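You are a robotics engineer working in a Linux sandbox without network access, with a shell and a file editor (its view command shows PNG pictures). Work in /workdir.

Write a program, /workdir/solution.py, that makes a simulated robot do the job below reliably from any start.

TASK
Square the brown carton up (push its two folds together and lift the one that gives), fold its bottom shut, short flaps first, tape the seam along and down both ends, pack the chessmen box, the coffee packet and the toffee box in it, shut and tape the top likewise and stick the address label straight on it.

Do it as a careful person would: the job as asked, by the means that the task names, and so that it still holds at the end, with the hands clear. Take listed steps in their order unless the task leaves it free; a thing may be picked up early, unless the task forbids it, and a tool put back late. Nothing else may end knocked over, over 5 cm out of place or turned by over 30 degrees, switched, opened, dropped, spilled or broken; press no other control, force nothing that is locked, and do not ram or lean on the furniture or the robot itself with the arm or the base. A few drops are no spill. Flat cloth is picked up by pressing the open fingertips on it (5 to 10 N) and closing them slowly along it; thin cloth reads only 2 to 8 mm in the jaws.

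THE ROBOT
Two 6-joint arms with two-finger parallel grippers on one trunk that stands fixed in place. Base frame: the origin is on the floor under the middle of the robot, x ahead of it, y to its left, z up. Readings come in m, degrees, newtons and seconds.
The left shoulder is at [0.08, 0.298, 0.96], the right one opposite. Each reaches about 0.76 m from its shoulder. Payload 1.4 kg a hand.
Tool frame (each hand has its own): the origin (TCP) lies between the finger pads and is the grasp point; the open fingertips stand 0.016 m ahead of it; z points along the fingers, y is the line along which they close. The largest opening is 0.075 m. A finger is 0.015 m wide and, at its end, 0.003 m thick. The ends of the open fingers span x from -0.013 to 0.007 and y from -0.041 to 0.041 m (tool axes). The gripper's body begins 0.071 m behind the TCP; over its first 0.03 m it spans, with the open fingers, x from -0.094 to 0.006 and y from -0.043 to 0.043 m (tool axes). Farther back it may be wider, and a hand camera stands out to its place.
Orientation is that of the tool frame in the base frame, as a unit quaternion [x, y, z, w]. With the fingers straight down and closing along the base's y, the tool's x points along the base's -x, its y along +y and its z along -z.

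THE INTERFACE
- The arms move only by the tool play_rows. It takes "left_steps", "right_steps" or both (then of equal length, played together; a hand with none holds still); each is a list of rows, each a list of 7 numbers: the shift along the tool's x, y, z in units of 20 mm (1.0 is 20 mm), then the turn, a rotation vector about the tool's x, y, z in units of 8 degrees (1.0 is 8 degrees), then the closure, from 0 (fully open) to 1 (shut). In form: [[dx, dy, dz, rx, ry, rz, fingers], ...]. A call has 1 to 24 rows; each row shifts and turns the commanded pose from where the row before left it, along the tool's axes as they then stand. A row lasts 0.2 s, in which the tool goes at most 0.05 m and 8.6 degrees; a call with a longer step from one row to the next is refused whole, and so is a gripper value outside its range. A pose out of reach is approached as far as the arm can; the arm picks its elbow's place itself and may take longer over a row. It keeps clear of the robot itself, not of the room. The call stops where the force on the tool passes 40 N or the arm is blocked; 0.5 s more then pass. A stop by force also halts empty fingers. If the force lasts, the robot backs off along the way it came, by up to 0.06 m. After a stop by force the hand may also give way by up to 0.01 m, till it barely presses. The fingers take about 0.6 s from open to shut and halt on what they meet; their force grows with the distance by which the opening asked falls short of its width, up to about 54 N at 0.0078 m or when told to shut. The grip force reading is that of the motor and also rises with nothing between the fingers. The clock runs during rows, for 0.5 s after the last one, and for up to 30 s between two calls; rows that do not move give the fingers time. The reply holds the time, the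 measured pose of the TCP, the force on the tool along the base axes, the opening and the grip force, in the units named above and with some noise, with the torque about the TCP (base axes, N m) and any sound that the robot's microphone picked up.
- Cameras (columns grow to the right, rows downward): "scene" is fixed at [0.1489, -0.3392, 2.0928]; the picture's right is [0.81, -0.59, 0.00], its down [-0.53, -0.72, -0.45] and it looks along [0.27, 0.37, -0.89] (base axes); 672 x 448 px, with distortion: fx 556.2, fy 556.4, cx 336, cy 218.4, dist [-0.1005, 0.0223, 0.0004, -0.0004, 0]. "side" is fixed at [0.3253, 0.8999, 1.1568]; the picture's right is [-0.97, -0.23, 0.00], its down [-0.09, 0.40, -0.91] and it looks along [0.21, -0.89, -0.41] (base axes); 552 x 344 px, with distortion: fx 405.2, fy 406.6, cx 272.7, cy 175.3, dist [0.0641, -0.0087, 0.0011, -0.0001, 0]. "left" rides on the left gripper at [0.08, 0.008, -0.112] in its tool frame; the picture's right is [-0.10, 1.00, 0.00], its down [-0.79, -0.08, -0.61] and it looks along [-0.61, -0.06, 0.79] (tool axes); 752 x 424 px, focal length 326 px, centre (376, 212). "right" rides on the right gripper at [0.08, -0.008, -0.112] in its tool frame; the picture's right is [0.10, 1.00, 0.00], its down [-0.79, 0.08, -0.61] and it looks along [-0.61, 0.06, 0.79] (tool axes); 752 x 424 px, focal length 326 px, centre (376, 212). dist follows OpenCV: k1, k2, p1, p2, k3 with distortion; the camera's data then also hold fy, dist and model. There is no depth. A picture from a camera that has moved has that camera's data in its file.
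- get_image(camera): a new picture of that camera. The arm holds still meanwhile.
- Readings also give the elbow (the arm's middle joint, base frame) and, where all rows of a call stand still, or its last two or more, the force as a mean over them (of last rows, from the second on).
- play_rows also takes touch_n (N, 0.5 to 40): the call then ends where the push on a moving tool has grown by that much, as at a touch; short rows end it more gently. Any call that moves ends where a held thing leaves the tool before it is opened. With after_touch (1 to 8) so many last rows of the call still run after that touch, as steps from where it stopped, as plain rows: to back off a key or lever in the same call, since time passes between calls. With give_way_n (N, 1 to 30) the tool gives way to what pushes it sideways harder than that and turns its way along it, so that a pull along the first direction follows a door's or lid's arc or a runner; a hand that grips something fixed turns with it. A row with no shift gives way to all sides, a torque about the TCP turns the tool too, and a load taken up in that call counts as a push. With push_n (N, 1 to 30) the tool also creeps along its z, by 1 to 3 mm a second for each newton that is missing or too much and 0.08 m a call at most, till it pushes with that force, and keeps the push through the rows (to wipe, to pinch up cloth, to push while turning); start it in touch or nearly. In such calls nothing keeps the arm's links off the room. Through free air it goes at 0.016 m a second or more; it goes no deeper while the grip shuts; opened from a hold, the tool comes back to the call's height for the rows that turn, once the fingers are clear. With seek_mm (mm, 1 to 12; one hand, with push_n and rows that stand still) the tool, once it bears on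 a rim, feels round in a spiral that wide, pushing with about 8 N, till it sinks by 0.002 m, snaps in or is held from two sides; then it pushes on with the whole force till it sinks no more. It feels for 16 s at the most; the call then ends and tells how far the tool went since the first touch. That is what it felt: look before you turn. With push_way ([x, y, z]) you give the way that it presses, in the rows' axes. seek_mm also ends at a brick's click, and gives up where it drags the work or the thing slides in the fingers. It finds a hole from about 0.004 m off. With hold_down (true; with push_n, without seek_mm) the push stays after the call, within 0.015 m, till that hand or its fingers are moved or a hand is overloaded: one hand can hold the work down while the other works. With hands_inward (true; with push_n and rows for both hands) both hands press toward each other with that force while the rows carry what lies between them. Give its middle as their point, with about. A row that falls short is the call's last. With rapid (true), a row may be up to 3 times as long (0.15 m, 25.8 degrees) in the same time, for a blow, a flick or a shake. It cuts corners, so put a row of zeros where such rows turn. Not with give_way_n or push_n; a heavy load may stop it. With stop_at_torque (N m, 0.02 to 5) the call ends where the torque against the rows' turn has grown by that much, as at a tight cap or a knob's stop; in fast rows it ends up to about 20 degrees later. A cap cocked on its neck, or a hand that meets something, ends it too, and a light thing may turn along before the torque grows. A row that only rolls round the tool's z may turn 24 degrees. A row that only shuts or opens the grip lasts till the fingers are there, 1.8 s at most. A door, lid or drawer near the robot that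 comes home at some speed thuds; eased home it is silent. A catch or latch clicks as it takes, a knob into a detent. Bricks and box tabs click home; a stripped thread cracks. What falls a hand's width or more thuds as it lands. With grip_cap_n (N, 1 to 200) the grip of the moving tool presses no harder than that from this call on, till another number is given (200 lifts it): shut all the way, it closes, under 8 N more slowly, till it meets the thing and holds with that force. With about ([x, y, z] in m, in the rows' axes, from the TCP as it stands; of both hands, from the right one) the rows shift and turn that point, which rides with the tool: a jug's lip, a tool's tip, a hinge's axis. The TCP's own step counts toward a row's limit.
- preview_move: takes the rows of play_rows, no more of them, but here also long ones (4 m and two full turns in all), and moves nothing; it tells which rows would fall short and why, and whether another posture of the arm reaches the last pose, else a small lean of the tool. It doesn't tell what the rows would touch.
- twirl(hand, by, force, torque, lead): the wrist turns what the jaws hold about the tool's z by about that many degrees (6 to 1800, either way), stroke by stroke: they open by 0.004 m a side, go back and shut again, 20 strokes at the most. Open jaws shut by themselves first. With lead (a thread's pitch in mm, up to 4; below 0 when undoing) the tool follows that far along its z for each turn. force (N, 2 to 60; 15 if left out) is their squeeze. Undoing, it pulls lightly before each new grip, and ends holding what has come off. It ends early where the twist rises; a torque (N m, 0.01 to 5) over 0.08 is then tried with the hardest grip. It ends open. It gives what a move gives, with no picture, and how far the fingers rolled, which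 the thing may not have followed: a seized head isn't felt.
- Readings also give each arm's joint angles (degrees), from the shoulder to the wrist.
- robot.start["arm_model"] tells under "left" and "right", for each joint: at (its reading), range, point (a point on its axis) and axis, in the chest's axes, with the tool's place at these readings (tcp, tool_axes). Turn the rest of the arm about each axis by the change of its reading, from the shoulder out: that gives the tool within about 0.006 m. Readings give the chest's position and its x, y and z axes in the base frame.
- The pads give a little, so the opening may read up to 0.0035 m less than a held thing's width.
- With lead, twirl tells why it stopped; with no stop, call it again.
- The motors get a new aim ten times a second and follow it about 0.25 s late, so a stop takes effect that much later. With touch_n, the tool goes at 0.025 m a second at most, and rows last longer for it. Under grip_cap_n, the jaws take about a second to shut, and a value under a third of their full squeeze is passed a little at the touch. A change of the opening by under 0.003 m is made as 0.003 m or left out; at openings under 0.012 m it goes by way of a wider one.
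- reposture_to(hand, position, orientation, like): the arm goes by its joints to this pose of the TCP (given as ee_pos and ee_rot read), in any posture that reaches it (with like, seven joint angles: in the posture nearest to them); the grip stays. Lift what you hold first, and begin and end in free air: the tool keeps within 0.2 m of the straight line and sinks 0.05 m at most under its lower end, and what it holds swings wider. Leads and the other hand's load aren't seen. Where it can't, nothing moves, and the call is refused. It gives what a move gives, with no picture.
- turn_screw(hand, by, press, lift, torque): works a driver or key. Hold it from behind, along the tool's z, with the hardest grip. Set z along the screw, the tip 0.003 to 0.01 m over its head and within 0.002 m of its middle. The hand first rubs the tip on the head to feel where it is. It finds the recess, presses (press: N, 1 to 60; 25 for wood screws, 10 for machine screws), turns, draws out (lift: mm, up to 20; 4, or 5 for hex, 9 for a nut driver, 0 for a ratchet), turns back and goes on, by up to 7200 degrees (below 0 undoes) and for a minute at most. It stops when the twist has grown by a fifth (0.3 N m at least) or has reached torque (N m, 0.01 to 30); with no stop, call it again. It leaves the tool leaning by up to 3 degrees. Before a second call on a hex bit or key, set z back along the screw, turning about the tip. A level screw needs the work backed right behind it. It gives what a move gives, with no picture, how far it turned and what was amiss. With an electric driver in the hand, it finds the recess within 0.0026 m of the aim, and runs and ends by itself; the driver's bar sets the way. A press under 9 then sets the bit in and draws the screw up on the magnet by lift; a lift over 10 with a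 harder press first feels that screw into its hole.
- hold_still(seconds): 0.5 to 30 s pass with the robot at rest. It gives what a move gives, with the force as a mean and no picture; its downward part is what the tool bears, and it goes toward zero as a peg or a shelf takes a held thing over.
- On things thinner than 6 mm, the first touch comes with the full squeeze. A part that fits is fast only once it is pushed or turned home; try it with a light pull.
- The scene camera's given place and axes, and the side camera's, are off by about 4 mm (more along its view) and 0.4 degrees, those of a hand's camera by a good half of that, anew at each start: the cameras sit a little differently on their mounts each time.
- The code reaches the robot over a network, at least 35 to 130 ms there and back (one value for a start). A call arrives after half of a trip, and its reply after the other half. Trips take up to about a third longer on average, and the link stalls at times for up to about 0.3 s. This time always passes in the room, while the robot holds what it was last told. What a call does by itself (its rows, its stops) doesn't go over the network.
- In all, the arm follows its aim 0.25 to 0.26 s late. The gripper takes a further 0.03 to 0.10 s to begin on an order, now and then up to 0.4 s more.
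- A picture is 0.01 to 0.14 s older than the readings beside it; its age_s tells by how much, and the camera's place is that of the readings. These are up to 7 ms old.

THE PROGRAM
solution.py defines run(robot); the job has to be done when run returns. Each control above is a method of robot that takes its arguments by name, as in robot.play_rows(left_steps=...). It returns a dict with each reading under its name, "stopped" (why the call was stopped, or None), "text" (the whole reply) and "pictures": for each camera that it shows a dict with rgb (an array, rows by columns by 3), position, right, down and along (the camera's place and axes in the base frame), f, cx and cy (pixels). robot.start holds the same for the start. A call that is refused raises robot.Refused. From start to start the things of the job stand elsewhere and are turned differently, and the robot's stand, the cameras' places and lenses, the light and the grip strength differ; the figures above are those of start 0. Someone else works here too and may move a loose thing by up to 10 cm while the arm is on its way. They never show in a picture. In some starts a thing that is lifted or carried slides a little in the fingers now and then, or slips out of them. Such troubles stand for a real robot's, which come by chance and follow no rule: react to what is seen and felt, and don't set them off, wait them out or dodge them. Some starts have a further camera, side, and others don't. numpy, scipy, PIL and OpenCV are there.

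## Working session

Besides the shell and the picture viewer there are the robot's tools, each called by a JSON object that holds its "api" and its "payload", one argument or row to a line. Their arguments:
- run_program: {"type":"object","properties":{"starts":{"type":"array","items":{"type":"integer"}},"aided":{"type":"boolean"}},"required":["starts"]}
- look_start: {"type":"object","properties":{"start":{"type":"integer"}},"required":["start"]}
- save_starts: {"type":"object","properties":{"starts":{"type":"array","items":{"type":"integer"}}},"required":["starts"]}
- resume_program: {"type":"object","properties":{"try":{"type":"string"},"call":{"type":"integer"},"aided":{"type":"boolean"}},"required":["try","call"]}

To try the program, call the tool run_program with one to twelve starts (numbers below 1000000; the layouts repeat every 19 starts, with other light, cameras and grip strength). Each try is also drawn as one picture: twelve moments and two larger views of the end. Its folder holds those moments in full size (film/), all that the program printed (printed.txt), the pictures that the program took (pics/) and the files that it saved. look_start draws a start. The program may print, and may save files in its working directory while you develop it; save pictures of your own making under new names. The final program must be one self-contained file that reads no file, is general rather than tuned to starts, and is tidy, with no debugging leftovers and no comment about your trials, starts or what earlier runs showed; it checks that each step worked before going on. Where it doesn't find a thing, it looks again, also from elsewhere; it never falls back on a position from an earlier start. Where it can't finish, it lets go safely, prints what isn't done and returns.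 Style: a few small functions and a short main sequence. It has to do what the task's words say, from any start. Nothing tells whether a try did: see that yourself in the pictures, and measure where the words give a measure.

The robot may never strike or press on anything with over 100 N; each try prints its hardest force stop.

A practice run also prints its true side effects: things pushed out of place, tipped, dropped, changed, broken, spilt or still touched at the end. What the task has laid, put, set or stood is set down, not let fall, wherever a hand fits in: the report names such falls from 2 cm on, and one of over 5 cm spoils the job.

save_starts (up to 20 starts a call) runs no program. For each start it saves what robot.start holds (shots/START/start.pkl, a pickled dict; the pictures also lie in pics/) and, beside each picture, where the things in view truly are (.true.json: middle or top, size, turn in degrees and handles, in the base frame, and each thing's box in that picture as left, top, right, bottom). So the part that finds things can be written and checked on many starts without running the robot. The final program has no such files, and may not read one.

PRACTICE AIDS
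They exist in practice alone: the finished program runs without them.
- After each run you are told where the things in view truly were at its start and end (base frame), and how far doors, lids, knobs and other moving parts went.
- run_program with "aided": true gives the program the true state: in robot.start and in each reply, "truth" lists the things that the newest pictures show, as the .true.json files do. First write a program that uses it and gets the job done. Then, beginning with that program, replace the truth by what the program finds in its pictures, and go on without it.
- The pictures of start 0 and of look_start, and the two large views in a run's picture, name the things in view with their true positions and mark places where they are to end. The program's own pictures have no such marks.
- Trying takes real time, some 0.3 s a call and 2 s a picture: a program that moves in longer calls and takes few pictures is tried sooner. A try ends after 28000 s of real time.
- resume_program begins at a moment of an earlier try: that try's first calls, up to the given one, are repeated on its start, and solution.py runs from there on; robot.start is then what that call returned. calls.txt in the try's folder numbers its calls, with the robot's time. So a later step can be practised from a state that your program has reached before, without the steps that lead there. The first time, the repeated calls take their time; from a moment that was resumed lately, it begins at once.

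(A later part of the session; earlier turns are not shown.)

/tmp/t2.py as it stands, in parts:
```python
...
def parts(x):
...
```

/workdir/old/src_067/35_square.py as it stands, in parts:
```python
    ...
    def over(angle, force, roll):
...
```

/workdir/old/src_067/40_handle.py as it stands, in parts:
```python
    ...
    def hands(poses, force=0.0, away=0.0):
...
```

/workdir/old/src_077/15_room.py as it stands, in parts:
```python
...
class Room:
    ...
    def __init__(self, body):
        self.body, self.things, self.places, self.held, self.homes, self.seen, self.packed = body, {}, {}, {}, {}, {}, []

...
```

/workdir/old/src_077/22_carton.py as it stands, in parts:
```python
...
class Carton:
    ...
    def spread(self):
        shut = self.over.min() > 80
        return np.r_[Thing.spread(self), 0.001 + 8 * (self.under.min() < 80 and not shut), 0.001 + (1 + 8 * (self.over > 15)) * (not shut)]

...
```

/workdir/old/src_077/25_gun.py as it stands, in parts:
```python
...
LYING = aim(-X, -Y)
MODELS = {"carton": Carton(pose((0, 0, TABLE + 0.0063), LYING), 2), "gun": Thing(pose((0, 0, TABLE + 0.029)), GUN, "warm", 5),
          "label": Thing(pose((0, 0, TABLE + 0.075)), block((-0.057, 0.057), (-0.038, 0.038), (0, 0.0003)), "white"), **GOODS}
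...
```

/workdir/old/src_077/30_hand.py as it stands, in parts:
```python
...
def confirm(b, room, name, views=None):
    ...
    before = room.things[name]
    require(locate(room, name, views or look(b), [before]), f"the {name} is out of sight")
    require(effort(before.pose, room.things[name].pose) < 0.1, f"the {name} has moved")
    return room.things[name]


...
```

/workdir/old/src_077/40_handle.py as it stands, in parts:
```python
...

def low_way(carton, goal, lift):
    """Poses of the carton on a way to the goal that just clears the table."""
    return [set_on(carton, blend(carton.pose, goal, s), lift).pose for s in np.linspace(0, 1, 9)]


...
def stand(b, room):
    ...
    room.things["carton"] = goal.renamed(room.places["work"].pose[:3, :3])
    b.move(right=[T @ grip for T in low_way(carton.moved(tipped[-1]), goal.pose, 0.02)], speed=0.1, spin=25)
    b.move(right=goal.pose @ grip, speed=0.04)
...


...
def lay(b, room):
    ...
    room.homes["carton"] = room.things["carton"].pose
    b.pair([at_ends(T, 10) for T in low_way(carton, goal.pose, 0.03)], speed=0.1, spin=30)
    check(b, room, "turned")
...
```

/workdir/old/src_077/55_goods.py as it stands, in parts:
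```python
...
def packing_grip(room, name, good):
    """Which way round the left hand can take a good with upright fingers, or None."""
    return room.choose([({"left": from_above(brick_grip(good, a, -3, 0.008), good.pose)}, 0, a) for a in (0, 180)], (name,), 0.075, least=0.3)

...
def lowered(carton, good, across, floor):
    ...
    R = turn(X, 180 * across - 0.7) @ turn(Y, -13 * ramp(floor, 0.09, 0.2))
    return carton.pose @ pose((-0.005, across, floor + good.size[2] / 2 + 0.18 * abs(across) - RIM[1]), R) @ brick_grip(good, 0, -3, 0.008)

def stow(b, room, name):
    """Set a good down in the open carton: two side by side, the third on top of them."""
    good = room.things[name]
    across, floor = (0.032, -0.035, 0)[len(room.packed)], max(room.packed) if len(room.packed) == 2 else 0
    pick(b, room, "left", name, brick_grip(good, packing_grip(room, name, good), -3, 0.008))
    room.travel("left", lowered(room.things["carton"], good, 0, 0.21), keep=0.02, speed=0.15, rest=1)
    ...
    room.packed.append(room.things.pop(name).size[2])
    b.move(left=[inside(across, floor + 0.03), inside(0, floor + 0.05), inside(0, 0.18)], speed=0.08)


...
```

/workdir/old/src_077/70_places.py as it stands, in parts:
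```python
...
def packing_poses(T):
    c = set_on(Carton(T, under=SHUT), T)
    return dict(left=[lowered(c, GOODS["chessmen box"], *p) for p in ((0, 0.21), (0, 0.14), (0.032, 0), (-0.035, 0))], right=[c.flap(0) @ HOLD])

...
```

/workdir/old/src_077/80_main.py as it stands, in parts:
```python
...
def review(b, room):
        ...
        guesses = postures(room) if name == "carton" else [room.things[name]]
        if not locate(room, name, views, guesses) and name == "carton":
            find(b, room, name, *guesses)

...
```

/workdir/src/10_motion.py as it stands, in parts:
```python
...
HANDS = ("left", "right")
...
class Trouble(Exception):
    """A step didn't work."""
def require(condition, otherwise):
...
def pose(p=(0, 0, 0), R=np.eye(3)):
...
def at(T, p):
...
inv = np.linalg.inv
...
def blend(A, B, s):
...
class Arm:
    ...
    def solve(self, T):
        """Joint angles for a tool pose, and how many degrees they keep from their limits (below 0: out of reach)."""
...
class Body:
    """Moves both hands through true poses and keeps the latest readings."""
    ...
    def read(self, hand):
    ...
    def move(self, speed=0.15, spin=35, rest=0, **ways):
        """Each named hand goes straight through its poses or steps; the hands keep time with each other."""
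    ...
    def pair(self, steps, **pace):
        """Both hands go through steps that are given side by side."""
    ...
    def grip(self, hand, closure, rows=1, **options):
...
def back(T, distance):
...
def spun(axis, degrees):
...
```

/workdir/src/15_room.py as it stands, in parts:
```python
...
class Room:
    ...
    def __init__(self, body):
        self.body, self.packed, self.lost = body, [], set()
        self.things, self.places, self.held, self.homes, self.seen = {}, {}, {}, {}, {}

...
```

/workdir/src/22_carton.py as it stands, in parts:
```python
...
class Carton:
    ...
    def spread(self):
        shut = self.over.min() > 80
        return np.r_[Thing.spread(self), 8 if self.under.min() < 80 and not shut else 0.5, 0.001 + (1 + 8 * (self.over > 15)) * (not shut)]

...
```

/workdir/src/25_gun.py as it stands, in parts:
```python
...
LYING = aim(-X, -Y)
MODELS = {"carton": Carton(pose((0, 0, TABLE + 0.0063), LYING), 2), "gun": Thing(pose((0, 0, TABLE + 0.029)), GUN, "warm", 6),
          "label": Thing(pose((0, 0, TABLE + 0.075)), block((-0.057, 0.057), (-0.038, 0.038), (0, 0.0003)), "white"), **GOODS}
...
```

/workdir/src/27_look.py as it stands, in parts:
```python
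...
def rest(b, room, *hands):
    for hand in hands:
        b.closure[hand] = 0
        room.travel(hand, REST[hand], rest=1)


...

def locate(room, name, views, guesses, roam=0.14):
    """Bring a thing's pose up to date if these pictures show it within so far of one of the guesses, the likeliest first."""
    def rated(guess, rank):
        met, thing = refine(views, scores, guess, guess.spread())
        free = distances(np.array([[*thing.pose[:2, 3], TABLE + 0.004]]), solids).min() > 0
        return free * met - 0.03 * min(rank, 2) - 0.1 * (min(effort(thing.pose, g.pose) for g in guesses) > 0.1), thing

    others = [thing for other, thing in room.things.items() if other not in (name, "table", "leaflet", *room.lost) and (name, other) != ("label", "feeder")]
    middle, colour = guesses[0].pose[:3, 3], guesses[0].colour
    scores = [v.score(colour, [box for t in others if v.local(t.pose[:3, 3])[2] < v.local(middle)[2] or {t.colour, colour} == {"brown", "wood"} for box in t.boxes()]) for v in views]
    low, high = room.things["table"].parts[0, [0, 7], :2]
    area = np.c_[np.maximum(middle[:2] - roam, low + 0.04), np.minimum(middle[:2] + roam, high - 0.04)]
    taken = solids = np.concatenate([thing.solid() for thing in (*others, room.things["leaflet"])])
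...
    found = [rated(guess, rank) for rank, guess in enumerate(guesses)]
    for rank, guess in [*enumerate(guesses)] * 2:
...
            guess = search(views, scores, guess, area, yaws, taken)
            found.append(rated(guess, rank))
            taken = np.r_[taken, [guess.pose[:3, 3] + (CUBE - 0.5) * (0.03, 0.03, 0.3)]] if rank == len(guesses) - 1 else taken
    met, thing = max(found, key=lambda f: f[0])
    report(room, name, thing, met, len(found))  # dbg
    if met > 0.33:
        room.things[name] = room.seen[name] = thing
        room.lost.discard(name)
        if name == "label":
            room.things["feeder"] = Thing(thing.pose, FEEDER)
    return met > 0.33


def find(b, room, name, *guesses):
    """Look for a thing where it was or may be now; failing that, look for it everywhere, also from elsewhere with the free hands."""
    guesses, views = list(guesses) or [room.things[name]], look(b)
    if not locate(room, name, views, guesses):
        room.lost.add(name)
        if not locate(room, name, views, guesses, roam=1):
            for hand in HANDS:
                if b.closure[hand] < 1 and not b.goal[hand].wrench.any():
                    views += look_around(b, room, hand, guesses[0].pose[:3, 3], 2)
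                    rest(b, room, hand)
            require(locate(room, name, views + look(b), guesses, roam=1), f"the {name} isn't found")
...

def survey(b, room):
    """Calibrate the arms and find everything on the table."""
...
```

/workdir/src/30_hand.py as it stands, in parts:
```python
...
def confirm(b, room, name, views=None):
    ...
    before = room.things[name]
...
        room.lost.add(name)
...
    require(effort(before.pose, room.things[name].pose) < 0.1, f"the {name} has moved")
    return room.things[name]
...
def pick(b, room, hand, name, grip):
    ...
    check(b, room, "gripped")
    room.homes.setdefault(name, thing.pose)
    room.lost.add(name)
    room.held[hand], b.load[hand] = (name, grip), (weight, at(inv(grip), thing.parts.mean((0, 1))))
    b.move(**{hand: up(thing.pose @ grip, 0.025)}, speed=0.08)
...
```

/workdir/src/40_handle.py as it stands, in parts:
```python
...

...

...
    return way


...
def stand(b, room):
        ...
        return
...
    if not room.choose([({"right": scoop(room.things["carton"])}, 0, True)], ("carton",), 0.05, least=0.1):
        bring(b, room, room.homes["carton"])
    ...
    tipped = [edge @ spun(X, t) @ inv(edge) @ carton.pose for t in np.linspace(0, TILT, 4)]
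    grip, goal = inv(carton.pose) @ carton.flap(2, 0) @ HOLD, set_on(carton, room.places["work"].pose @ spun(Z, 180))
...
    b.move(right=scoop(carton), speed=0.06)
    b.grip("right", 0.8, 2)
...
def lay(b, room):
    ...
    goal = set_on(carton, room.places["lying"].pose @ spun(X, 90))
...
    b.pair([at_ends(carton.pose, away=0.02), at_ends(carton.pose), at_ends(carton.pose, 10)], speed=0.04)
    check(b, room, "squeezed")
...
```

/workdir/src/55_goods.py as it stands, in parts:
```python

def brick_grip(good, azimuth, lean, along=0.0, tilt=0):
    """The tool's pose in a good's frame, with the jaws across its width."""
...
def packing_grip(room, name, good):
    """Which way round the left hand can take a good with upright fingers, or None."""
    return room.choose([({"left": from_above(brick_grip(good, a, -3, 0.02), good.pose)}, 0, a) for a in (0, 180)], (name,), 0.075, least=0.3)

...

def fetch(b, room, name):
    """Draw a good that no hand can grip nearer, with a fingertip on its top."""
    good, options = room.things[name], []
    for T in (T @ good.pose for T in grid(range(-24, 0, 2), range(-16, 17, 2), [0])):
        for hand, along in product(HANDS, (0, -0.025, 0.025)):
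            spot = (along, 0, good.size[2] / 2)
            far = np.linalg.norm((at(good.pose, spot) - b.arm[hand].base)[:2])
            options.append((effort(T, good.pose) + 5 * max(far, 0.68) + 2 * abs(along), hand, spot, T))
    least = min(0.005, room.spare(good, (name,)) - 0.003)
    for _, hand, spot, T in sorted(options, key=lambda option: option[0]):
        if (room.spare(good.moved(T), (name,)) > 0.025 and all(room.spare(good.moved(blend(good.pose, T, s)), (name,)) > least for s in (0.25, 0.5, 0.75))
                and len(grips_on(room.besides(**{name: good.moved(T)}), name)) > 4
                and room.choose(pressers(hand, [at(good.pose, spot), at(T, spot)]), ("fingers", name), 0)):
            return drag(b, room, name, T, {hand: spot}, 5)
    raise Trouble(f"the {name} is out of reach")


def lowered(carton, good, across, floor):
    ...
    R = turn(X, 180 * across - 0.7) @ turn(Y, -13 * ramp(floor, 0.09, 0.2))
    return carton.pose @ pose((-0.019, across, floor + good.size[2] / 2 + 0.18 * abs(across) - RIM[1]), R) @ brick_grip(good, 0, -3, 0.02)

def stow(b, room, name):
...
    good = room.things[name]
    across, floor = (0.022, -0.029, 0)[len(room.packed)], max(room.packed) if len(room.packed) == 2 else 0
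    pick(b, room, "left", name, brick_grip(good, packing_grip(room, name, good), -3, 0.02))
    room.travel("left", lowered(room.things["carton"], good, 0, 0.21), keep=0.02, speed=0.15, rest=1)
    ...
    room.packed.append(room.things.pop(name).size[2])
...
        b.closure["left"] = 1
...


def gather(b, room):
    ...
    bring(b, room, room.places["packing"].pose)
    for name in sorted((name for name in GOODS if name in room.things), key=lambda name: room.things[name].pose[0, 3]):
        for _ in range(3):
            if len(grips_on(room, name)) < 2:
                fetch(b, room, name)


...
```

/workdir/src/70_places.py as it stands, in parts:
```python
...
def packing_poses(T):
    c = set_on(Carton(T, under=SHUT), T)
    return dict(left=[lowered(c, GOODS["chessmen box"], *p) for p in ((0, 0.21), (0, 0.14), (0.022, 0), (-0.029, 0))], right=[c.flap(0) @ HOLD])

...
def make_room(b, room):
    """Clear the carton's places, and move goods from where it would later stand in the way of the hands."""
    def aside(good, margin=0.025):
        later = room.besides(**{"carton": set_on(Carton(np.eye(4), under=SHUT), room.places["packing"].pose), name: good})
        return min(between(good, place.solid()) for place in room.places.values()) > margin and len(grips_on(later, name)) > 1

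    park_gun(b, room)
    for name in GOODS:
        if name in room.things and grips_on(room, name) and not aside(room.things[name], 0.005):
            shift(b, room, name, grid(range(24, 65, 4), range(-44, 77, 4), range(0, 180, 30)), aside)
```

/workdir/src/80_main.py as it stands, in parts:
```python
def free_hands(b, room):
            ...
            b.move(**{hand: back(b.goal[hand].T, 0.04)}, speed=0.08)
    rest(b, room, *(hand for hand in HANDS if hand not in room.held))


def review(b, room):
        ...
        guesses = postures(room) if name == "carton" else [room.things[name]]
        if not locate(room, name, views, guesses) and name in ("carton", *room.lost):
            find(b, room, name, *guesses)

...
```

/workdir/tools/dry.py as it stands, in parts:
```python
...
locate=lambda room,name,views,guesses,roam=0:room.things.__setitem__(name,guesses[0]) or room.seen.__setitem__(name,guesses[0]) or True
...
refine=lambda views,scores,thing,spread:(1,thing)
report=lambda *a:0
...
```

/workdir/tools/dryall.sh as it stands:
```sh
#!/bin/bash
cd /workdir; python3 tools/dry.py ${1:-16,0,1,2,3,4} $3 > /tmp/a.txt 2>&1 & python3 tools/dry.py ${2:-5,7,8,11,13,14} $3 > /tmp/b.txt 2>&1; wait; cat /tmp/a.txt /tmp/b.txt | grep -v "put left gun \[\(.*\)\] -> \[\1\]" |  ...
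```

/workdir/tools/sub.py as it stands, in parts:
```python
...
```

```bash
cd /workdir; python3 - <<'P'
import sys; sys.path.insert(0,'tools')
from sub import sub
sub('src/25_gun.py','GUN, "warm", 5)','GUN, "warm", 6)')
sub('src/22_carton.py','0.001 + 8 * (self.under.min() < 80 and not shut)','8 if self.under.min() < 80 and not shut else 0.5')
s=open('src/27_look.py').read()
a=s.index('def locate'); z=s.index('def survey')
s=s[:a]+'''def locate(room, name, views, guesses, roam=0.14):
    """Bring a thing's pose up to date if these pictures show it within so far of one of the guesses, the likeliest first."""
    def rated(guess, rank):
        met, thing = refine(views, scores, guess, guess.spread())
        free = distances(np.array([[*thing.pose[:2, 3], TABLE + 0.004]]), solids).min() > 0
        return free * met - 0.03 * min(rank, 2) - 0.1 * (min(effort(thing.pose, g.pose) for g in guesses) > 0.1), thing

    others = [thing for other, thing in room.things.items() if other not in (name, "table", "leaflet", *room.lost) and (name, other) != ("label", "feeder")]
    middle, colour = guesses[0].pose[:3, 3], guesses[0].colour
    scores = [v.score(colour, [box for t in others if v.local(t.pose[:3, 3])[2] < v.local(middle)[2] or {t.colour, colour} == {"brown", "wood"} for box in t.boxes()]) for v in views]
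    low, high = room.things["table"].parts[0, [0, 7], :2]
    area = np.c_[np.maximum(middle[:2] - roam, low + 0.04), np.minimum(middle[:2] + roam, high - 0.04)]
    taken = solids = np.concatenate([thing.solid() for thing in (*others, room.things["leaflet"])])
    yaws = range(-90, 90, 9) if name in GOODS else range(-180, 180, 8) if name in room.lost - {"label"} else range(-54, 55, 6)
    found = [rated(guess, rank) for rank, guess in enumerate(guesses)]
    for rank, guess in [*enumerate(guesses)] * 2:
        if max(met for met, _ in found) < 0.55:
            guess = search(views, scores, guess, area, yaws, taken)
            found.append(rated(guess, rank))
            taken = np.r_[taken, [guess.pose[:3, 3] + (CUBE - 0.5) * (0.03, 0.03, 0.3)]] if rank == len(guesses) - 1 else taken
    met, thing = max(found, key=lambda f: f[0])
    report(room, name, thing, met, len(found))  # dbg
    if met > 0.33:
        room.things[name] = room.seen[name] = thing
        room.lost.discard(name)
        if name == "label":
            room.things["feeder"] = Thing(thing.pose, FEEDER)
    return met > 0.33


def find(b, room, name, *guesses):
    """Look for a thing where it was or may be now; failing that, look for it everywhere, also from elsewhere with the free hands."""
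    guesses, views = list(guesses) or [room.things[name]], look(b)
    if not locate(room, name, views, guesses):
        room.lost.add(name)
        if not locate(room, name, views, guesses, roam=1):
            for hand in HANDS:
                if b.closure[hand] < 1 and not b.goal[hand].wrench.any():
                    views += look_around(b, room, hand, guesses[0].pose[:3, 3], 2)
                    rest(b, room, hand)
            require(locate(room, name, views + look(b), guesses, roam=1), f"the {name} isn't found")
    return room.things[name]


def postures(room):
    """How the carton may be by now: as intended, as last seen, or with its walls or long flaps sprung back."""
    c, seen = room.things["carton"], room.seen["carton"]
    sprung = [Carton(c.pose, c.angle, c.under, c.over * (0.55, 1, 0.55, 1))] * bool(c.over[2] > 70)
    return [c] + [seen] * (seen is not c) + sprung + [c.varied(change * np.eye(11)[6]) for change in (-25, -50, -70) if seen.angle < 78 and c.angle + change > 0]


'''+s[z:]
open('src/27_look.py','w').write(s)
sub('src/15_room.py','''        self.body, self.things, self.places, self.held, self.homes, self.seen, self.packed = body, {}, {}, {}, {}, {}, []''',
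'''        self.body, self.packed, self.lost = body, [], set()
        self.things, self.places, self.held, self.homes, self.seen = {}, {}, {}, {}, {}''')
sub('src/30_hand.py','''    require(locate(room, name, views or look(b), [before]), f"the {name} is out of sight")
''','''    if not locate(room, name, views or look(b), [before]):
        room.lost.add(name)
        raise Trouble(f"the {name} is out of sight")
''','''    room.homes.setdefault(name, thing.pose)
''','''    room.homes.setdefault(name, thing.pose)
    room.lost.add(name)
''')
sub('src/80_main.py','''and name == "carton":
            find''','''and name in ("carton", *room.lost):
            find''')
sub('src/40_handle.py','''def low_way(carton, goal, lift):
    """Poses of the carton on a way to the goal that just clears the table."""
    return [set_on(carton, blend(carton.pose, goal, s), lift).pose for s in np.linspace(0, 1, 9)]
''','''def low_way(room, carton, goal, hands):
    """Poses of the carton on a low way to the goal that clears the other things and along which the hands(pose) reach."""
    def clear(way):
        return min(distances((LATTICE @ carton.moved(T).boxes()).reshape(-1, 3), others).min() for T in way[1:-1]) / 0.025

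    others, options = np.concatenate([thing.solid() for name, thing in room.things.items() if name not in ("carton", "table")]), []
    for lift, x, y in product((0.025, 0.06, 0.095), (0, -0.03, 0.03), (0, 0.025, 0.05, -0.025)):
        way = [set_on(carton, pose(np.sin(np.pi * s) ** 0.5 * np.array([x, y, 0])) @ blend(carton.pose, goal, s), lift).pose for s in np.linspace(0, 1, 9)]
        options.append(({hand: [hands(T)[hand] for T in way] for hand in hands(goal)}, 4 * lift + 2 * np.hypot(x, y), way))
    way = room.choose(options, ("carton",), 0, clear, least=-9)
    print("   low way", next(k for k, o in enumerate(options) if o[2] is way), room.ease)  # dbg
    return way
''','''    grip, goal = inv(carton.pose) @ carton.flap(2, 0) @ HOLD, set_on(carton, room.places["work"].pose @ spun(Z, 180))
''','''    grip, goal = inv(carton.pose) @ carton.flap(2, 0) @ HOLD, set_on(carton, room.places["work"].pose @ spun(Z, 180))
    way = low_way(room, carton.moved(tipped[-1]), goal.pose, lambda T: {"right": T @ grip})
''','for T in low_way(carton.moved(tipped[-1]), goal.pose, 0.02)]','for T in way]',
'''    b.pair([at_ends(carton.pose, away=0.02),''','''    way = low_way(room, carton, goal.pose, lambda T: {hand: step.T for hand, step in zip(HANDS, at_ends(T))})
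    b.pair([at_ends(carton.pose, away=0.02),''','for T in low_way(carton, goal.pose, 0.03)]','for T in way]',
'''    if not room.choose([({"right": scoop''','''    room.things["carton"] = room.things["carton"].renamed(LYING)
    if not room.choose([({"right": scoop''')
sub('src/55_goods.py','brick_grip(good, a, -3, 0.008)','brick_grip(good, a, -3, 0.02)','pose((-0.005, across,','pose((-0.019, across,','brick_grip(good, 0, -3, 0.008)','brick_grip(good, 0, -3, 0.02)','good), -3, 0.008))','good), -3, 0.02))',
'(0.032, -0.035, 0)[len','(0.022, -0.029, 0)[len',
'''    b.move(left=[inside(across, floor + 0.03), inside(0, floor + 0.05), inside(0, 0.18)], speed=0.08)
''','''    b.move(left=[inside(across, floor + 0.03), inside(0, floor + 0.045)], speed=0.08)
    if len(room.packed) == 1:
        b.closure["left"] = 1
        b.move(left=[inside(-0.028, 0.04), inside(-0.028, 0), inside(0.014, 0), inside(0, 0)], speed=0.05)
    b.move(left=[inside(0, 0.09), inside(0, 0.18)], speed=0.08)
''','"""Set a good down in the open carton: two side by side, the third on top of them."""','"""Set a good down in the open carton: the first is pushed to the wall, the second goes beside it and the third on top."""')
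sub('src/70_places.py','(0.032, 0), (-0.035, 0))','(0.022, 0), (-0.029, 0))')
sub('tools/dry.py','refine=lambda','actual_grip=lambda v,t:TAPING\nView=lambda *a:0\nbare_spots=lambda *a:0\nlevel_fingertip=lambda *a:0.003\nrefine=lambda')
P
tools/mk.sh; time tools/dryall.sh
```

```text
## 16;work [.41 .12] 48 (.98, .06);lying [.45 .11] 109 (1.0, .1);packing [.39 .25] 48 (.85, .0);flat [.4221 .1128] 0 .08 True (.97, .0); L gun [.42 .41] -> [.41 .57] -40 (1.0, .16); span .372 .003; low way 0 (1.0, .1); low way 0 (.65, .1); low way 0 (1.0, .1); bring right 0 [.41 .12 .794] yaw=48.0 z=1.00 a=90 un=[90 90 90 90] ov=[0 0 0 0] -> [.39 .25] (1.0, .04); R chess [.53 -.23] -> [.42 -.06] 60 (1.0, .16); R coffee [.65 -.32] -> [.44 -.06] 20 (.92, .32); 8 pack the coffe 2s arms=21(pack:98/stow:65) ; R toffee [.6 .01] -> [.5 .06] 60 (.49, .17); bring right 0 [.39 .25 .794] yaw=48.0 z=1.00 a=90 un=[90 90 90 90] ov=[0 0 0 0] -> [.41 .12] (1.0, .04);label -110 42 50; label off [. .]; 11 stick the labe 1s arms=8(address:103/stick_label:67) ; L gun [.41 .57] -> [.42 .41] 10 (1.0, .16);
## 0;work [.39 .11] 48 (.95, .1);lying [.43 .14] 103 (.99, .23);packing [.37 .24] 48 (.93, .0);flat [.42 .26] -2 .2 False (.8, .71); L gun [.41 .52] -> [.38 .69] -30 (1.0, .15); drag left right carton [.47 .23] -106 -> [.4 .26] -84; span .372 .003; low way 2 (1.0, .2); low way 0 (.64, .1); low way 5 (.99, .18); bring right 0 [.39 .11 .794] yaw=48.0 z=1.00 a=90 un=[90 90 90 90] ov=[0 0 0 0] -> [.37 .24] (1.0, .04); L chess [.65 -.04] -> [.5 .1] 40 (.92, .72); R coffee [.63 -.2 ] -> [.44 .06] 20 (.32, .65); 8 pack the coffe 2s room=5(r shift:31/pick:52) ; L toffee [.68 .18] -> [.54 .18] 40 (.44, .23); bring right 0 [.37 .24 .794] yaw=48.0 z=1.00 a=90 un=[90 90 90 90] ov=[0 0 0 0] -> [.39 .11] (1.0, .04); drag left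 right carton [.39 .11] 48 -> [.39 .13] 40;label -110 50 70; label off [. .]; 11 stick the labe 1s arms=9(address:103/stick_label:67) ; L gun [.38 .69] -> [.41 .52] 9 (1.0, .15);
## 1;work [.41 .11] 48 (1.0, .1);lying [.45 .09] 115 (1.0, .11);packing [.39 .24] 48 (.94, .0);flat [.42 .12] -10 .08 False (1.0, .5); L gun [.3 .44] -> [.26 .6 ] -20 (1.0, .28); R chess [.38 -.14] -> [.32 -.16] 150 (1.0, .12); L toffee [.54 .02] -> [.56 .36] -90 (.58, .29); drag left right carton [.37 .11] -102 -> [.42 .14] -84; span .372 .003; 2 square the car 15s ; low way 0 (1.0, .1); low way 0 (.67, .1); low way 0 (1.0, .1); bring right 0 [.41 .11 .794] yaw=48.0 z=1.00 a=90 un=[90 90 90 90] ov=[0 0 0 0] -> [.39 .24] (1.0, .04); R chess [.32 -.16] -> [.32 -.06] 160 (1.0, .1); R coffee [.6 -.16] -> [.46 -.06] 20 (.8, .29); bring right 0 [.39 .24 .794] yaw=48.0 z=1.00 a=90 un=[90 90 90 90] ov=[0 0 0 0] -> [.41 .11] (1.0, .04);label -115 35 60; label off [. .]; 11 stick the labe 1s arms=8(address:103/stick_label:67) ; L gun [.26 .6 ] -> [.3 .44] 9 (1.0, .28);
## 2;work [.41 .11] 48 (1.0, .1);lying [.46 .09] 109 (1.0, .1);packing [.39 .24] 48 (1.0, .0);flat [.44 .12] -2 .08 False (1.0, .52); L gun [.39 .42] -> [.35 .6 ] -30 (1.0, .15); drag left right carton [.4 .12] -109 -> [.44 .12] -92; span .372 .003; low way 0 (1.0, .1); low way 0 (.67, .1); low way 0 (1.0, .1); bring right 0 [.41 .11 .794] yaw=48.0 z=1.00 a=90 un=[90 90 90 90] ov=[0 0 0 0] -> [.39 .24] (1.0, .04); R chess [.55 -.16] -> [.46 -.02] -120 (1.0, .13); R coffee [.62 -.36] -> [.38 -.02] 0 (.85, .33); L toffee [.6 .11] -> [.54 .12] 80 (.44, .38); bring right 0 [.39 .24 .794] yaw=48.0 z=1.00 a=90 un=[90 90 90 90] ov=[0 0 0 0] -> [.41 .11] (1.0, .04);label -115 42 60; label off [. .]; 11 stick the labe 1s arms=8(address:103/stick_label:67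) ; L gun [.35 .6 ] -> [.39 .42] -2 (1.0, .15);
## 3;work [.4 .11] 48 (1.0, .09);lying [.44 .09] 115 (1.0, .11);packing [.38 .24] 48 (.66, .0);flat [.44 .12] -2 .08 False (1.0, .49); L gun [.33 .45] -> [.26 .6 ] -20 (1.0, .14); R chess [.48 -.12] -> [.56 -.36] 0 (1.0, .21); drag left right carton [.44 .16] -87 -> [.44 .12] -92; span .372 .003; low way 0 (1.0, .1); low way 0 (.67, .1); low way 0 (1.0, .1); bring right 0 [.4 .11 .794] yaw=48.0 z=1.00 a=90 un=[90 90 90 90] ov=[0 0 0 0] -> [.38 .24] (1.0, .04); R chess [.56 -.36] -> [.44 -.06] 20 (1.0, .27); 7 pack the chess 2s arms=21(pack:98/stow:65) ; R coffee [.54 -.25] -> [.44 -.06] 20 (1.0, .21); bring right 0 [.38 .24 .794] yaw=48.0 z=1.00 a=90 un=[90 90 90 90] ov=[0 0 0 0] -> [.4 .11] (1.0, .04);label -110 42 60; label off [. .]; 11 stick the labe 1s arms=9(address:103/stick_label:67) ; L gun [.26 .6 ] -> [.33 .45] 17 (1.0, .14);
## 4;work [.4 .11] 48 (.99, .09);lying [.46 .1 ] 103 (.99, .1);packing [.38 .24] 48 (.88, .0);flat [.44 .12] -2 .08 False (1.0, .56); L gun [.32 .46] -> [.26 .57] -20 (1.0, .11); R chess [.47 -.14] -> [.32 -.36] 0 (.97, .16); R toffee [.56 -.04] -> [.56 -.16] -90 (.39, .21); drag left right carton [.33 .17] -90 -> [.44 .12] -92; span .372 .003; 2 square the car 9s ; low way 0 (1.0, .1); low way 0 (.67, .1); low way 0 (1.0, .1); bring right 0 [.4 .11 .794] yaw=48.0 z=1.00 a=90 un=[90 90 90 90] ov=[0 0 0 0] -> [.38 .24] (1.0, .04); R chess [.32 -.36] -> [.32 -.06] 0 (1.0, .18); R coffee [.45 -.25] -> [.44 -.06] -120 (1.0, .15); R toffee [.56 -.16] -> [.48 -.04] -100 (.55, .15); bring right 0 [.38 .24 .794] yaw=48.0 z=1.00 a=90 un=[90 90 90 90] ov=[0 0 0 0] -> [.4 .11] (1.0, .04);label -115 50 60; label off [. .]; 11 stick the labe 1s arms=8(address:103/stick_label:67) ; L gun [.26 .57] -> [.32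 .46] 11 (1.0, .11);
## 5;work [.4 .13] 44 (.63, .04);lying [.41 .15] 103 (.99, .22);packing [.38 .26] 44 (.97, .0);flat [.4 .22] 6 .16 False (.93, .71); L gun [.28 .5 ] -> [.2 .63] -10 (1.0, .36); R toffee [.53 -. ] -> [.52 -.24] 30 (.57, .6); drag left right carton [.3 .22] -113 -> [.4 .22] -84; span .372 .003; 2 square the car 12s ; low way 0 (1.0, .1); low way 0 (.54, .1); low way 0 (1.0, .1); bring right 0 [.4 .13 .794] yaw=44.0 z=1.00 a=90 un=[90 90 90 90] ov=[0 0 0 0] -> [.38 .26] (1.0, .04); R chess [.56 -.13] -> [.4 .04] 160 (1.0, .2); R coffee [.32 -.34] -> [.34 .04] 0 (1.0, .24); R toffee [.52 -.24] -> [.38 .04] 20 (.66, .2); bring right 0 [.38 .26 .794] yaw=44.0 z=1.00 a=90 un=[90 90 90 90] ov=[0 0 0 0] -> [.4 .13] (1.0, .04);label -115 50 60; label off [. .]; 11 stick the labe 2s arms=8(address:103/stick_label:67) ; L gun [.2 .63] -> [.28 .5 ] 5 (1.0, .36);
## 7;work [.41 .11] 48 (1.0, .1);lying [.45 .09] 115 (1.0, .11);packing [.39 .24] 48 (.63, .0);flat [.42 .14] 6 .08 False (1.0, .58); L gun [.33 .46] -> [.32 .6 ] -30 (1.0, .15); R toffee [.47 -.13] -> [.48 -.16] 0 (.82, .04); drag left right carton [.37 .11] -43 -> [.42 .14] -84; span .372 .003; 2 square the car 10s ; low way 0 (1.0, .1); low way 0 (.67, .1); low way 0 (1.0, .1); bring right 0 [.41 .11 .794] yaw=48.0 z=1.00 a=90 un=[90 90 90 90] ov=[0 0 0 0] -> [.39 .24] (1.0, .04); R chess [.51 -.3 ] -> [.44 -.06] 20 (1.0, .19); R coffee [.6 -.11] -> [.46 -.04] 20 (.8, .23); R toffee [.48 -.16] -> [.44 -.06] 20 (.82, .09); bring right 0 [.39 .24 .794] yaw=48.0 z=1.00 a=90 un=[90 90 90 90] ov=[0 0 0 0] -> [.41 .11] (1.0, .04);label -110 42 60; label off [. .]; 11 stick the labe 1s arms=9(address:103/stick_label:67) ; L gun [.32 .6 ] -> [.33 .46] 28 (1.0, .15);
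## 8;work [.41 .11] 48 (1.0, .1);lying [.46 .12] 103 (1.0, .14);packing [.39 .24] 48 (1.0, .0);flat [.4 .22] -2 .12 False (.99, .66); L gun [.39 .45] -> [.38 .66] -30 (1.0, .17); drag left right carton [.52 .16] -107 -> [.4 .22] -92; span .372 .003; low way 0 (1.0, .1); low way 0 (.67, .1); low way 0 (1.0, .1); bring right 0 [.41 .11 .794] yaw=48.0 z=1.00 a=90 un=[90 90 90 90] ov=[0 0 0 0] -> [.39 .24] (1.0, .04); drag left toffee [.67 .07] -85 -> [.61 .09] -85; R chess [.69 -.23] -> [.46 .04] 40 (.47, .7); R coffee [.53 -.28] -> [.4 .02] 0 (1.0, .23); L toffee [.61 .09] -> [.54 .08] -100 (.47, .18); bring right 0 [.39 .24 .794] yaw=48.0 z=1.00 a=90 un=[90 90 90 90] ov=[0 0 0 0] -> [.41 .11] (1.0, .04);label -115 50 60; label off [. .]; 11 stick the labe 1s arms=8(address:103/stick_label:67) ; L gun [.38 .66] -> [.39 .45] 8 (1.0, .17);
## 11;work [.45 .08] 44 (.85, .36);lying [.47 .09] 109 (1.0, .22);packing [.43 .21] 44 (.29, .0);flat [.44 .18] -2 .12 False (1.0, .6); L gun [.52 .51] -> [.38 .66] -30 (.97, .17); drag left right carton [.52 .21] -90 -> [.44 .18] -92; span .372 .003; low way 0 (1.0, .1); 4 shut and tape 3s ml=2(fold:110/fold_far:52) arms=15(tape_near_end:64/lead_roller:52) ; low way 0 (.74, .1); low way 0 (1.0, .1); bring right 0 [.45 .08 .794] yaw=44.0 z=1.00 a=90 un=[90 90 90 90] ov=[0 0 0 0] -> [.43 .21] (1.0, .04); drag right coffee [.63 -.19] -90 -> [.61 -.19] -90; 7 pack the chess 29s !! the toffee is out of reach @ pack:94/gather:86/fetch:51;
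## 13;work [.4 .14] 48 (.76, .05);lying [.44 .12] 115 (1.0, .11);packing [.38 .27] 48 (.89, .0);flat [.42 .18] -2 .08 False (1.0, .5); L gun [.36 .56] -> [.35 .63] -30 (1.0, .08); R chess [.44 -. ] -> [.36 -.28] 180 (.91, .52); drag left right carton [.44 .21] -100 -> [.4 .2] -84; span .372 .003; low way 0 (1.0, .1); low way 0 (.57, .1); low way 0 (1.0, .1); bring right 0 [.4 .14 .794] yaw=48.0 z=1.00 a=90 un=[90 90 90 90] ov=[0 0 0 0] -> [.38 .27] (1.0, .04); R chess [.36 -.28] -> [.44 -.02] -160 (1.0, .19); 7 pack the chess 3s room=4(l stow:64/pick:53) ; R coffee [.56 -.13] -> [.46 -.04] 20 (1.0, .14); R toffee [.44 -.17] -> [.42 -.06] 60 (.79, .09); bring right 0 [.38 .27 .794] yaw=48.0 z=1.00 a=90 un=[90 90 90 90] ov=[0 0 0 0] -> [.4 .14] (1.0, .04);label -115 50 60; label off [. .]; 11 stick the labe 1s arms=8(address:103/stick_label:67) ; L gun [.35 .63] -> [.36 .56] 2 (1.0, .08);
## 14;work [.4 .11] 48 (1.0, .09);lying [.45 .09] 115 (1.0, .16);packing [.38 .24] 48 (.66, .0);flat [.42 .12] -2 .08 False (1.0, .54); L gun [.28 .42] -> [.2 .57] -10 (1.0, .38); R chess [.47 -.15] -> [.48 -.16] 30 (1.0, .08); R toffee [.51 .02] -> [.64 -.2 ] 0 (.48, .23); drag left right carton [.34 .12] -104 -> [.42 .14] -92; span .372 .003; 2 square the car 15s ; low way 0 (1.0, .1); low way 0 (.67, .1); low way 0 (1.0, .1); bring right 0 [.4 .11 .794] yaw=48.0 z=1.00 a=90 un=[90 90 90 90] ov=[0 0 0 0] -> [.38 .24] (1.0, .04); R chess [.48 -.16] -> [.44 -.06] 20 (1.0, .08); 7 pack the chess 2s arms=21(pack:98/stow:65) ; R coffee [.48 -.32] -> [.4 -.06] 40 (1.0, .17); 8 pack the coffe 2s room=3(l stow:64/pick:53) ; R toffee [.64 -.2 ] -> [.42 -.04] 20 (.47, .26); bring right 0 [.38 .24 .794] yaw=48.0 z=1.00 a=90 un=[90 90 90 90] ov=[0 0 0 0] -> [.4 .11] (1.0, .04);label -105 42 60; label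 off [. .]; 11 stick the labe 1s room=-2(l address:102/take_label:33) arms=9(address:103/stick_label:67) ; L gun [.2 .57] -> [.28 .42] 10 (1.0, .38);
real	3m5.933s
user	5m17.716s
sys	0m0.858s
```

```bash
cd /workdir; cat > /tmp/t.py <<'P'
import sys; sys.argv=['x']
exec(open('/workdir/tools/dry.py').read().split("if __name__")[0])
for s in range(19):
    T=truth0(s); print(s,*[f"{n[:3]}({T[n]['centre'][0]:.2f},{T[n]['centre'][1]:.2f},{T[n]['yaw']:.0f})" for n in (*GOODS,'address label') if n in T], *[f"{n[:8]}({t['centre'][0]:.2f},{t['centre'][1]:.2f},{t['yaw']:.0f})" for n,t in T.items() if 'leaf' in n or 'instr' in n])
b,room=phantom(11)
try:
  with contextlib.redirect_stdout(io.StringIO()):
    for k,(text,step) in list(enumerate(STEPS))[1:8]: free_hands(b,room); step(b,room)
except Trouble as e: print(e)
pickle.dump(plain({a:v for a,v in vars(room).items() if a!='body'}),open('/tmp/r11.pkl','wb'))
g=room.things['toffee box']; print(g.pose[:3,3],room.spare(g,('toffee box',)))
for h in HANDS:
  for al in (0,-.025,.025):
    R=sorted(((min(b.arm[h].solve(T)[1] for T in w[h]),why(room,w,('fingers','toffee box'),0)) for w,c,_ in pressers(h,[at(g.pose,(al,0,.017))])),reverse=True)[:2]; print(h,al,R)
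P
python3 /tmp/t.py
```

```text
0 che(0.65,-0.04,-18) cof(0.64,-0.20,158) tof(0.68,0.19,-172) add(0.44,-0.09,-84)
1 che(0.38,-0.14,-167) cof(0.61,-0.16,125) tof(0.55,0.03,-64) add(0.37,-0.31,-82)
2 che(0.55,-0.16,-128) cof(0.62,-0.37,175) tof(0.60,0.11,-96) add(0.31,-0.16,-92)
3 che(0.48,-0.12,-4) cof(0.54,-0.25,-29) tof(0.28,-0.11,12) add(0.36,-0.28,-88)
4 che(0.47,-0.14,0) cof(0.45,-0.26,89) tof(0.55,-0.04,98) add(0.26,-0.20,-90)
5 che(0.56,-0.13,157) cof(0.32,-0.34,-177) tof(0.53,-0.00,-156) add(0.31,-0.09,-98)
6 che(0.52,-0.07,-93) cof(0.56,-0.25,148) tof(0.61,0.24,69) add(0.35,-0.15,-90)
7 che(0.51,-0.30,-9) cof(0.60,-0.12,-26) tof(0.47,-0.14,-14) add(0.26,-0.20,-85) leaflet(0.69,0.16,-87)
8 che(0.69,-0.23,63) cof(0.54,-0.29,-176) tof(0.67,0.06,94) add(0.44,-0.13,-82)
9 che(0.55,-0.14,102) cof(0.46,-0.29,-82) tof(0.57,0.02,-106) add(0.30,-0.26,-90)
10 che(0.61,0.17,-97) cof(0.34,-0.22,165) tof(0.61,-0.03,-44) add(0.45,-0.04,-87)
11 che(0.78,-0.11,-76) cof(0.63,-0.20,-89) tof(0.75,0.07,-9) add(0.46,-0.15,-90)
12 che(0.58,-0.15,-99) cof(0.71,-0.19,79) tof(0.71,-0.08,-9) add(0.41,-0.15,-90)
13 che(0.44,-0.00,173) cof(0.57,-0.12,24) tof(0.45,-0.17,67) add(0.26,-0.09,-79)
14 che(0.47,-0.15,91) cof(0.48,-0.32,38) tof(0.51,0.02,-3) add(0.23,-0.18,-94)
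15 che(0.57,-0.09,19) cof(0.73,-0.14,-36) tof(0.62,0.15,42) add(0.43,-0.26,-95)
16 che(0.53,-0.23,90) cof(0.66,-0.32,-19) tof(0.60,0.01,64) add(0.35,-0.26,-90)
17 che(0.57,-0.09,110) cof(0.54,-0.29,-136) tof(0.62,0.23,152) add(0.37,-0.08,-121)
18 che(0.67,0.14,169) cof(0.69,-0.08,83) tof(0.59,-0.15,-128) add(0.39,-0.14,-58)
the toffee box is out of reach
[0.7499 0.0669 0.7582] 0.013783918353782785
left 0 [(np.float64(25.817083044513765), 'l: 26/-26 26/-23 26/-23'), (np.float64(21.962525495245327), 'l: 22/-37 25/-31 25/-31')]
left -0.025 [(np.float64(35.48745595608048), 'l: 35/-21 36/-24 36/-24'), (np.float64(28.869289039968223), 'l: 29/-32 35/-21 35/-21')]
left 0.025 [(np.float64(-1.6556009912443548), 'l: -2/-32 26/-29 26/-29'), (np.float64(-2.2010285967281327), 'l: -2/-31 15/-23 15/-23')]
right 0 [(np.float64(-29.997374046899445), 'r: -30/40 2/51 2/51'), (np.float64(-30.22132949697653), 'r: -30/40 1/51 1/51')]
right -0.025 [(np.float64(-7.066146700508852), 'r: -7/38 19/51 19/51'), (np.float64(-7.119818010054485), 'r: -7/38 22/51 22/51')]
right 0.025 [(np.float64(-54.27010026358071), 'r: -54/39 -21/47 -21/47'), (np.float64(-54.67205259487955), 'r: -55/42 -22/53 -22/53')]
```

```bash
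cd /workdir; python3 - <<'P'
import sys; sys.path.insert(0,'tools')
from sub import sub
sub('src/27_look.py','''        b.closure[hand] = 0
        room.travel(hand, REST[hand], rest=1)
''','''        if not np.allclose(b.goal[hand].T, REST[hand], atol=1e-4):
            room.travel(hand, REST[hand], rest=1)
        if b.closure[hand]:
            b.grip(hand, 0, 2)
''')
sub('src/80_main.py','''    rest(b, room, *(hand for hand in HANDS if hand not in room.held))
''','''    free = [hand for hand in HANDS if hand not in room.held]
    for hand in free * 3:
        try:
            rest(b, room, hand)
        except Trouble as trouble:
            print("Trouble:", trouble)
            b.move(**{hand: back(b.goal[hand].T, 0.04)}, speed=0.06)
    rest(b, room, *free)
''')
sub('src/55_goods.py','''def fetch(b, room, name):
    """Draw a good that no hand can grip nearer, with a fingertip on its top."""''','''def fetch(b, room, name, wanted):
    """Draw a good that no hand can grip to where it is as wanted, with a fingertip on its top; tells whether there was a way."""''',
'''                and len(grips_on(room.besides(**{name: good.moved(T)}), name)) > 4
                and room.choose(pressers(hand, [at(good.pose, spot), at(T, spot)]), ("fingers", name), 0)):
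            return drag(b, room, name, T, {hand: spot}, 5)
    raise Trouble(f"the {name} is out of reach")
''','''                and wanted(good.moved(T)) and room.choose(pressers(hand, [at(good.pose, spot), at(T, spot)]), ("fingers", name), 0)):
            drag(b, room, name, T, {hand: spot}, 5)
            return True
    return False
''','''    for T in (T @ good.pose for T in grid(range(-24, 0, 2), range(-16, 17, 2), [0])):
        for hand, along in product(HANDS, (0, -0.025, 0.025)):
            spot = (along, 0, good.size[2] / 2)
            far = np.linalg.norm((at(good.pose, spot) - b.arm[hand].base)[:2])
            options.append((effort(T, good.pose) + 5 * max(far, 0.68) + 2 * abs(along), hand, spot, T))
''','''    for hand, along in product(HANDS, (0, -0.025, 0.025)):
        spot = (along, 0, good.size[2] / 2)
        far = np.linalg.norm((at(good.pose, spot) - b.arm[hand].base)[:2])
        if room.choose(pressers(hand, [at(good.pose, spot)]), ("fingers", name), 0):
            options += [(effort(T, good.pose) + 5 * max(far, 0.68) + 2 * abs(along), hand, spot, T) for T in grid(range(-24, 0, 2), range(-16, 17, 2), [0]) @ good.pose]
''','''    for name in sorted((name for name in GOODS if name in room.things), key=lambda name: room.things[name].pose[0, 3]):
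        for _ in range(3):
            if len(grips_on(room, name)) < 2:
                fetch(b, room, name)
''','''    for name in unpacked(room):
        for _ in range(3):
            if len(grips_on(room, name)) < 2:
                require(fetch(b, room, name, lambda good: len(grips_on(room.besides(**{name: good}), name)) > 4), f"the {name} is out of reach")
''','''def brick_grip''','''def unpacked(room):
    return sorted((name for name in GOODS if name in room.things), key=lambda name: room.things[name].pose[0, 3])


def brick_grip''')
sub('src/70_places.py','''    def aside(good, margin=0.025):''','''    def aside(good, margin=0.025, grips=4):''','len(grips_on(later, name)) > 1','len(grips_on(later, name)) >= grips',
'''    for name in GOODS:
        if name in room.things and grips_on(room, name) and not aside(room.things[name], 0.005):
            shift(b, room, name, grid(range(24, 65, 4), range(-44, 77, 4), range(0, 180, 30)), aside)
''','''    for name in unpacked(room):
        if aside(room.things[name], 0.005, 2):
            continue
        if grips_on(room, name):
            shift(b, room, name, grid(range(24, 65, 4), range(-44, 77, 4), range(0, 180, 30)), aside)
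        elif room.things["carton"].angle < 45:
            fetch(b, room, name, aside)
''')
P
cat > tools/addworld.py <<'P'
"""addworld.py RUNPREFIX: keep the surveyed states for dry runs"""
import sys,glob,shutil,os
os.makedirs('/workdir/v/states',exist_ok=True)
for f in glob.glob(f'/workdir/runs/{sys.argv[1]}*/state1.pkl'): shutil.copy(f,'/workdir/v/states/'+f.split('start')[1].split('/')[0]+'.pkl')
print(sorted(int(f[:-4]) for f in os.listdir('/workdir/v/states')))
P
python3 tools/addworld.py 075
cat >> tools/env.py <<'P'
_world=world
def world(s):
    if s<19: return _world(s)
    st=revive(pickle.load(open(f'/workdir/v/states/{s}.pkl','rb'))); b=Body(Fake(s%19)); vars(b).update(st['body']); room=Room(b); vars(room).update(st['room'])
    room.things={n:MODELS[n].moved(t.pose) if n in MODELS else t for n,t in room.things.items()}
    return b,room
P
sed -i 's/grep -v "hangs/grep -v "span\\|low way 0\\|bring right 0\\|label off\\|arms=[89](address\\|arms=2[01]\\|put left gun\\|hangs/' tools/dryall.sh; tools/mk.sh; time tools/dryall.sh 11,8 34,29
```

```text
[20, 22, 25, 28, 29, 34]

## 11;work [.45 .08] 44 (.85, .36);lying [.47 .09] 109 (1.0, .22);packing [.43 .21] 44 (.29, .0);flat [.44 .18] -2 .12 False (1.0, .6); drag right coffee [.63 -.19] -90 -> [.61 -.19] -90; drag left right carton [.52 .21] -90 -> [.44 .18] -92; 4 shut and tape 3s ml=2(fold:110/fold_far:52) arms=15(tape_near_end:64/lead_roller:52) ; 7 pack the chess 1s !! the toffee is out of reach @ pack:98/gather:90/require:21;
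## 8;work [.41 .11] 48 (1.0, .1);lying [.46 .12] 103 (1.0, .14);packing [.39 .24] 48 (1.0, .0);flat [.4 .22] -2 .12 False (.99, .66); drag left right carton [.52 .16] -107 -> [.4 .22] -92; drag left toffee [.67 .07] -85 -> [.61 .09] -85; R chess [.69 -.23] -> [.46 .04] 40 (.47, .7); R coffee [.53 -.28] -> [.4 .02] 0 (1.0, .23); L toffee [.61 .09] -> [.54 .08] -100 (.47, .18);label -115 50 60;
## 34;work [.4 .11] 48 (.99, .09);lying [.44 .1 ] 115 (.98, .16);packing [.38 .24] 48 (.9, .0);flat [.4 .12] -2 .08 False (1.0, .51); drag right coffee [.73 -.15] -36 -> [.67 -.19] -36; drag left right carton [.35 .08] -94 -> [.4 .12] -92; R chess [.57 -.1 ] -> [.44 -.06] 20 (1.0, .13); R coffee [.67 -.19] -> [.44 -.06] 20 (.78, .35); L toffee [.62 .15] -> [.54 .12] 40 (.41, .15);label -100 35 60; 11 stick the labe 1s arms=10(address:103/stick_label:67) ;
## 29;work [.4 .15] 44 (.51, .13);lying [.41 .18] 103 (1.0, .26);packing [.38 .28] 44 (1.0, .0);flat [.4 .28] 6 .2 False (.47, .68); L toffee [.6 -.03] -> [.64 . ] -30 (.38, .14); drag left right carton [.39 .22] -86 -> [.4 .28] -84; 2 square the car 11s ; low way 6 (1.0, .22); low way 2 (1.0, .2); L chess [.61 .17] -> [.54 .14] -100 (.91, .38); R coffee [.34 -.22] -> [.3 -.06] 80 (1.0, .2); 8 pack the coffe 2s arms=5(stow:68/pick:50) ; L toffee [.64 . ] -> [.46 .1 ] 0 (.41, .26); drag left right carton [.4 .15] 44 -> [.4 .17] 40;label -115 50 60;
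real	0m49.777s
user	1m24.684s
sys	0m0.314s
```

```bash
cd /workdir; cat > /tmp/t.py <<'P'
import sys; sys.argv=['x']
exec(open('/workdir/tools/dry.py').read().split("if __name__")[0])
b,room=phantom(11)
with contextlib.redirect_stdout(io.StringIO()): plan_places(b,room)
print(REST['right'][:3,3],REST['left'][:3,3])
for name in ('toffee box','chessmen box'):
  g=room.things[name]; print(name,g.pose[:2,3],len(grips_on(room,name)),[(h,al,bool(room.choose(pressers(h,[at(g.pose,(al,0,.017))]),('fingers',name),0))) for h in HANDS for al in (0,-.025,.025)])
  for dx in range(-2,-22,-2):
    row=[]
    for dy in range(16,-17,-4):
        m=g.moved(pose((dx/100,dy/100,0))@g.pose)
        later=room.besides(**{"carton": set_on(Carton(np.eye(4), under=SHUT), room.places["packing"].pose), name: m})
        row.append(' .' if room.spare(m,(name,))<0.025 else ' p' if min(between(m,p.solid()) for p in room.places.values())<0.025 else f'{len(grips_on(later,name)):2d}')
    print(dx,*row)
P
python3 /tmp/t.py
```

```text
[ 0.3118 -0.2066  1.0745] [0.3138 0.3509 1.0271]
toffee box [0.7499 0.0669] 0 [('left', 0, True), ('left', -0.025, True), ('left', 0.025, False), ('right', 0, False), ('right', -0.025, False), ('right', 0.025, False)]
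-2  1  0  1  0  0  0  .  .  .
-4  .  .  .  .  .  .  .  .  .
-6  .  .  .  .  .  .  .  .  .
-8  .  .  .  .  .  .  .  .  .
-10  .  .  .  .  .  .  .  2  .
-12  .  .  .  .  .  .  .  p  .
-14  .  .  .  .  .  .  .  p  .
-16  .  .  .  .  .  .  .  .  .
-18  .  .  .  .  .  .  .  .  .
-20  .  .  .  .  .  .  .  .  .
chessmen box [ 0.776 -0.11 ] 0 [('left', 0, False), ('left', -0.025, False), ('left', 0.025, False), ('right', 0, True), ('right', -0.025, True), ('right', 0.025, True)]
-2  .  .  .  0  0  0  0  0  0
-4  .  .  .  0  0  0  0  0  0
-6  .  .  .  0  0  0  .  .  .
-8  .  .  .  0  .  .  .  .  .
-10  .  .  .  .  .  .  .  .  .
-12  .  .  .  .  .  .  .  .  .
-14  .  .  .  .  .  .  .  .  .
-16  .  .  .  .  .  .  .  .  .
-18  .  .  .  .  .  .  .  .  .
-20  .  .  .  .  .  .  .  .  .
```

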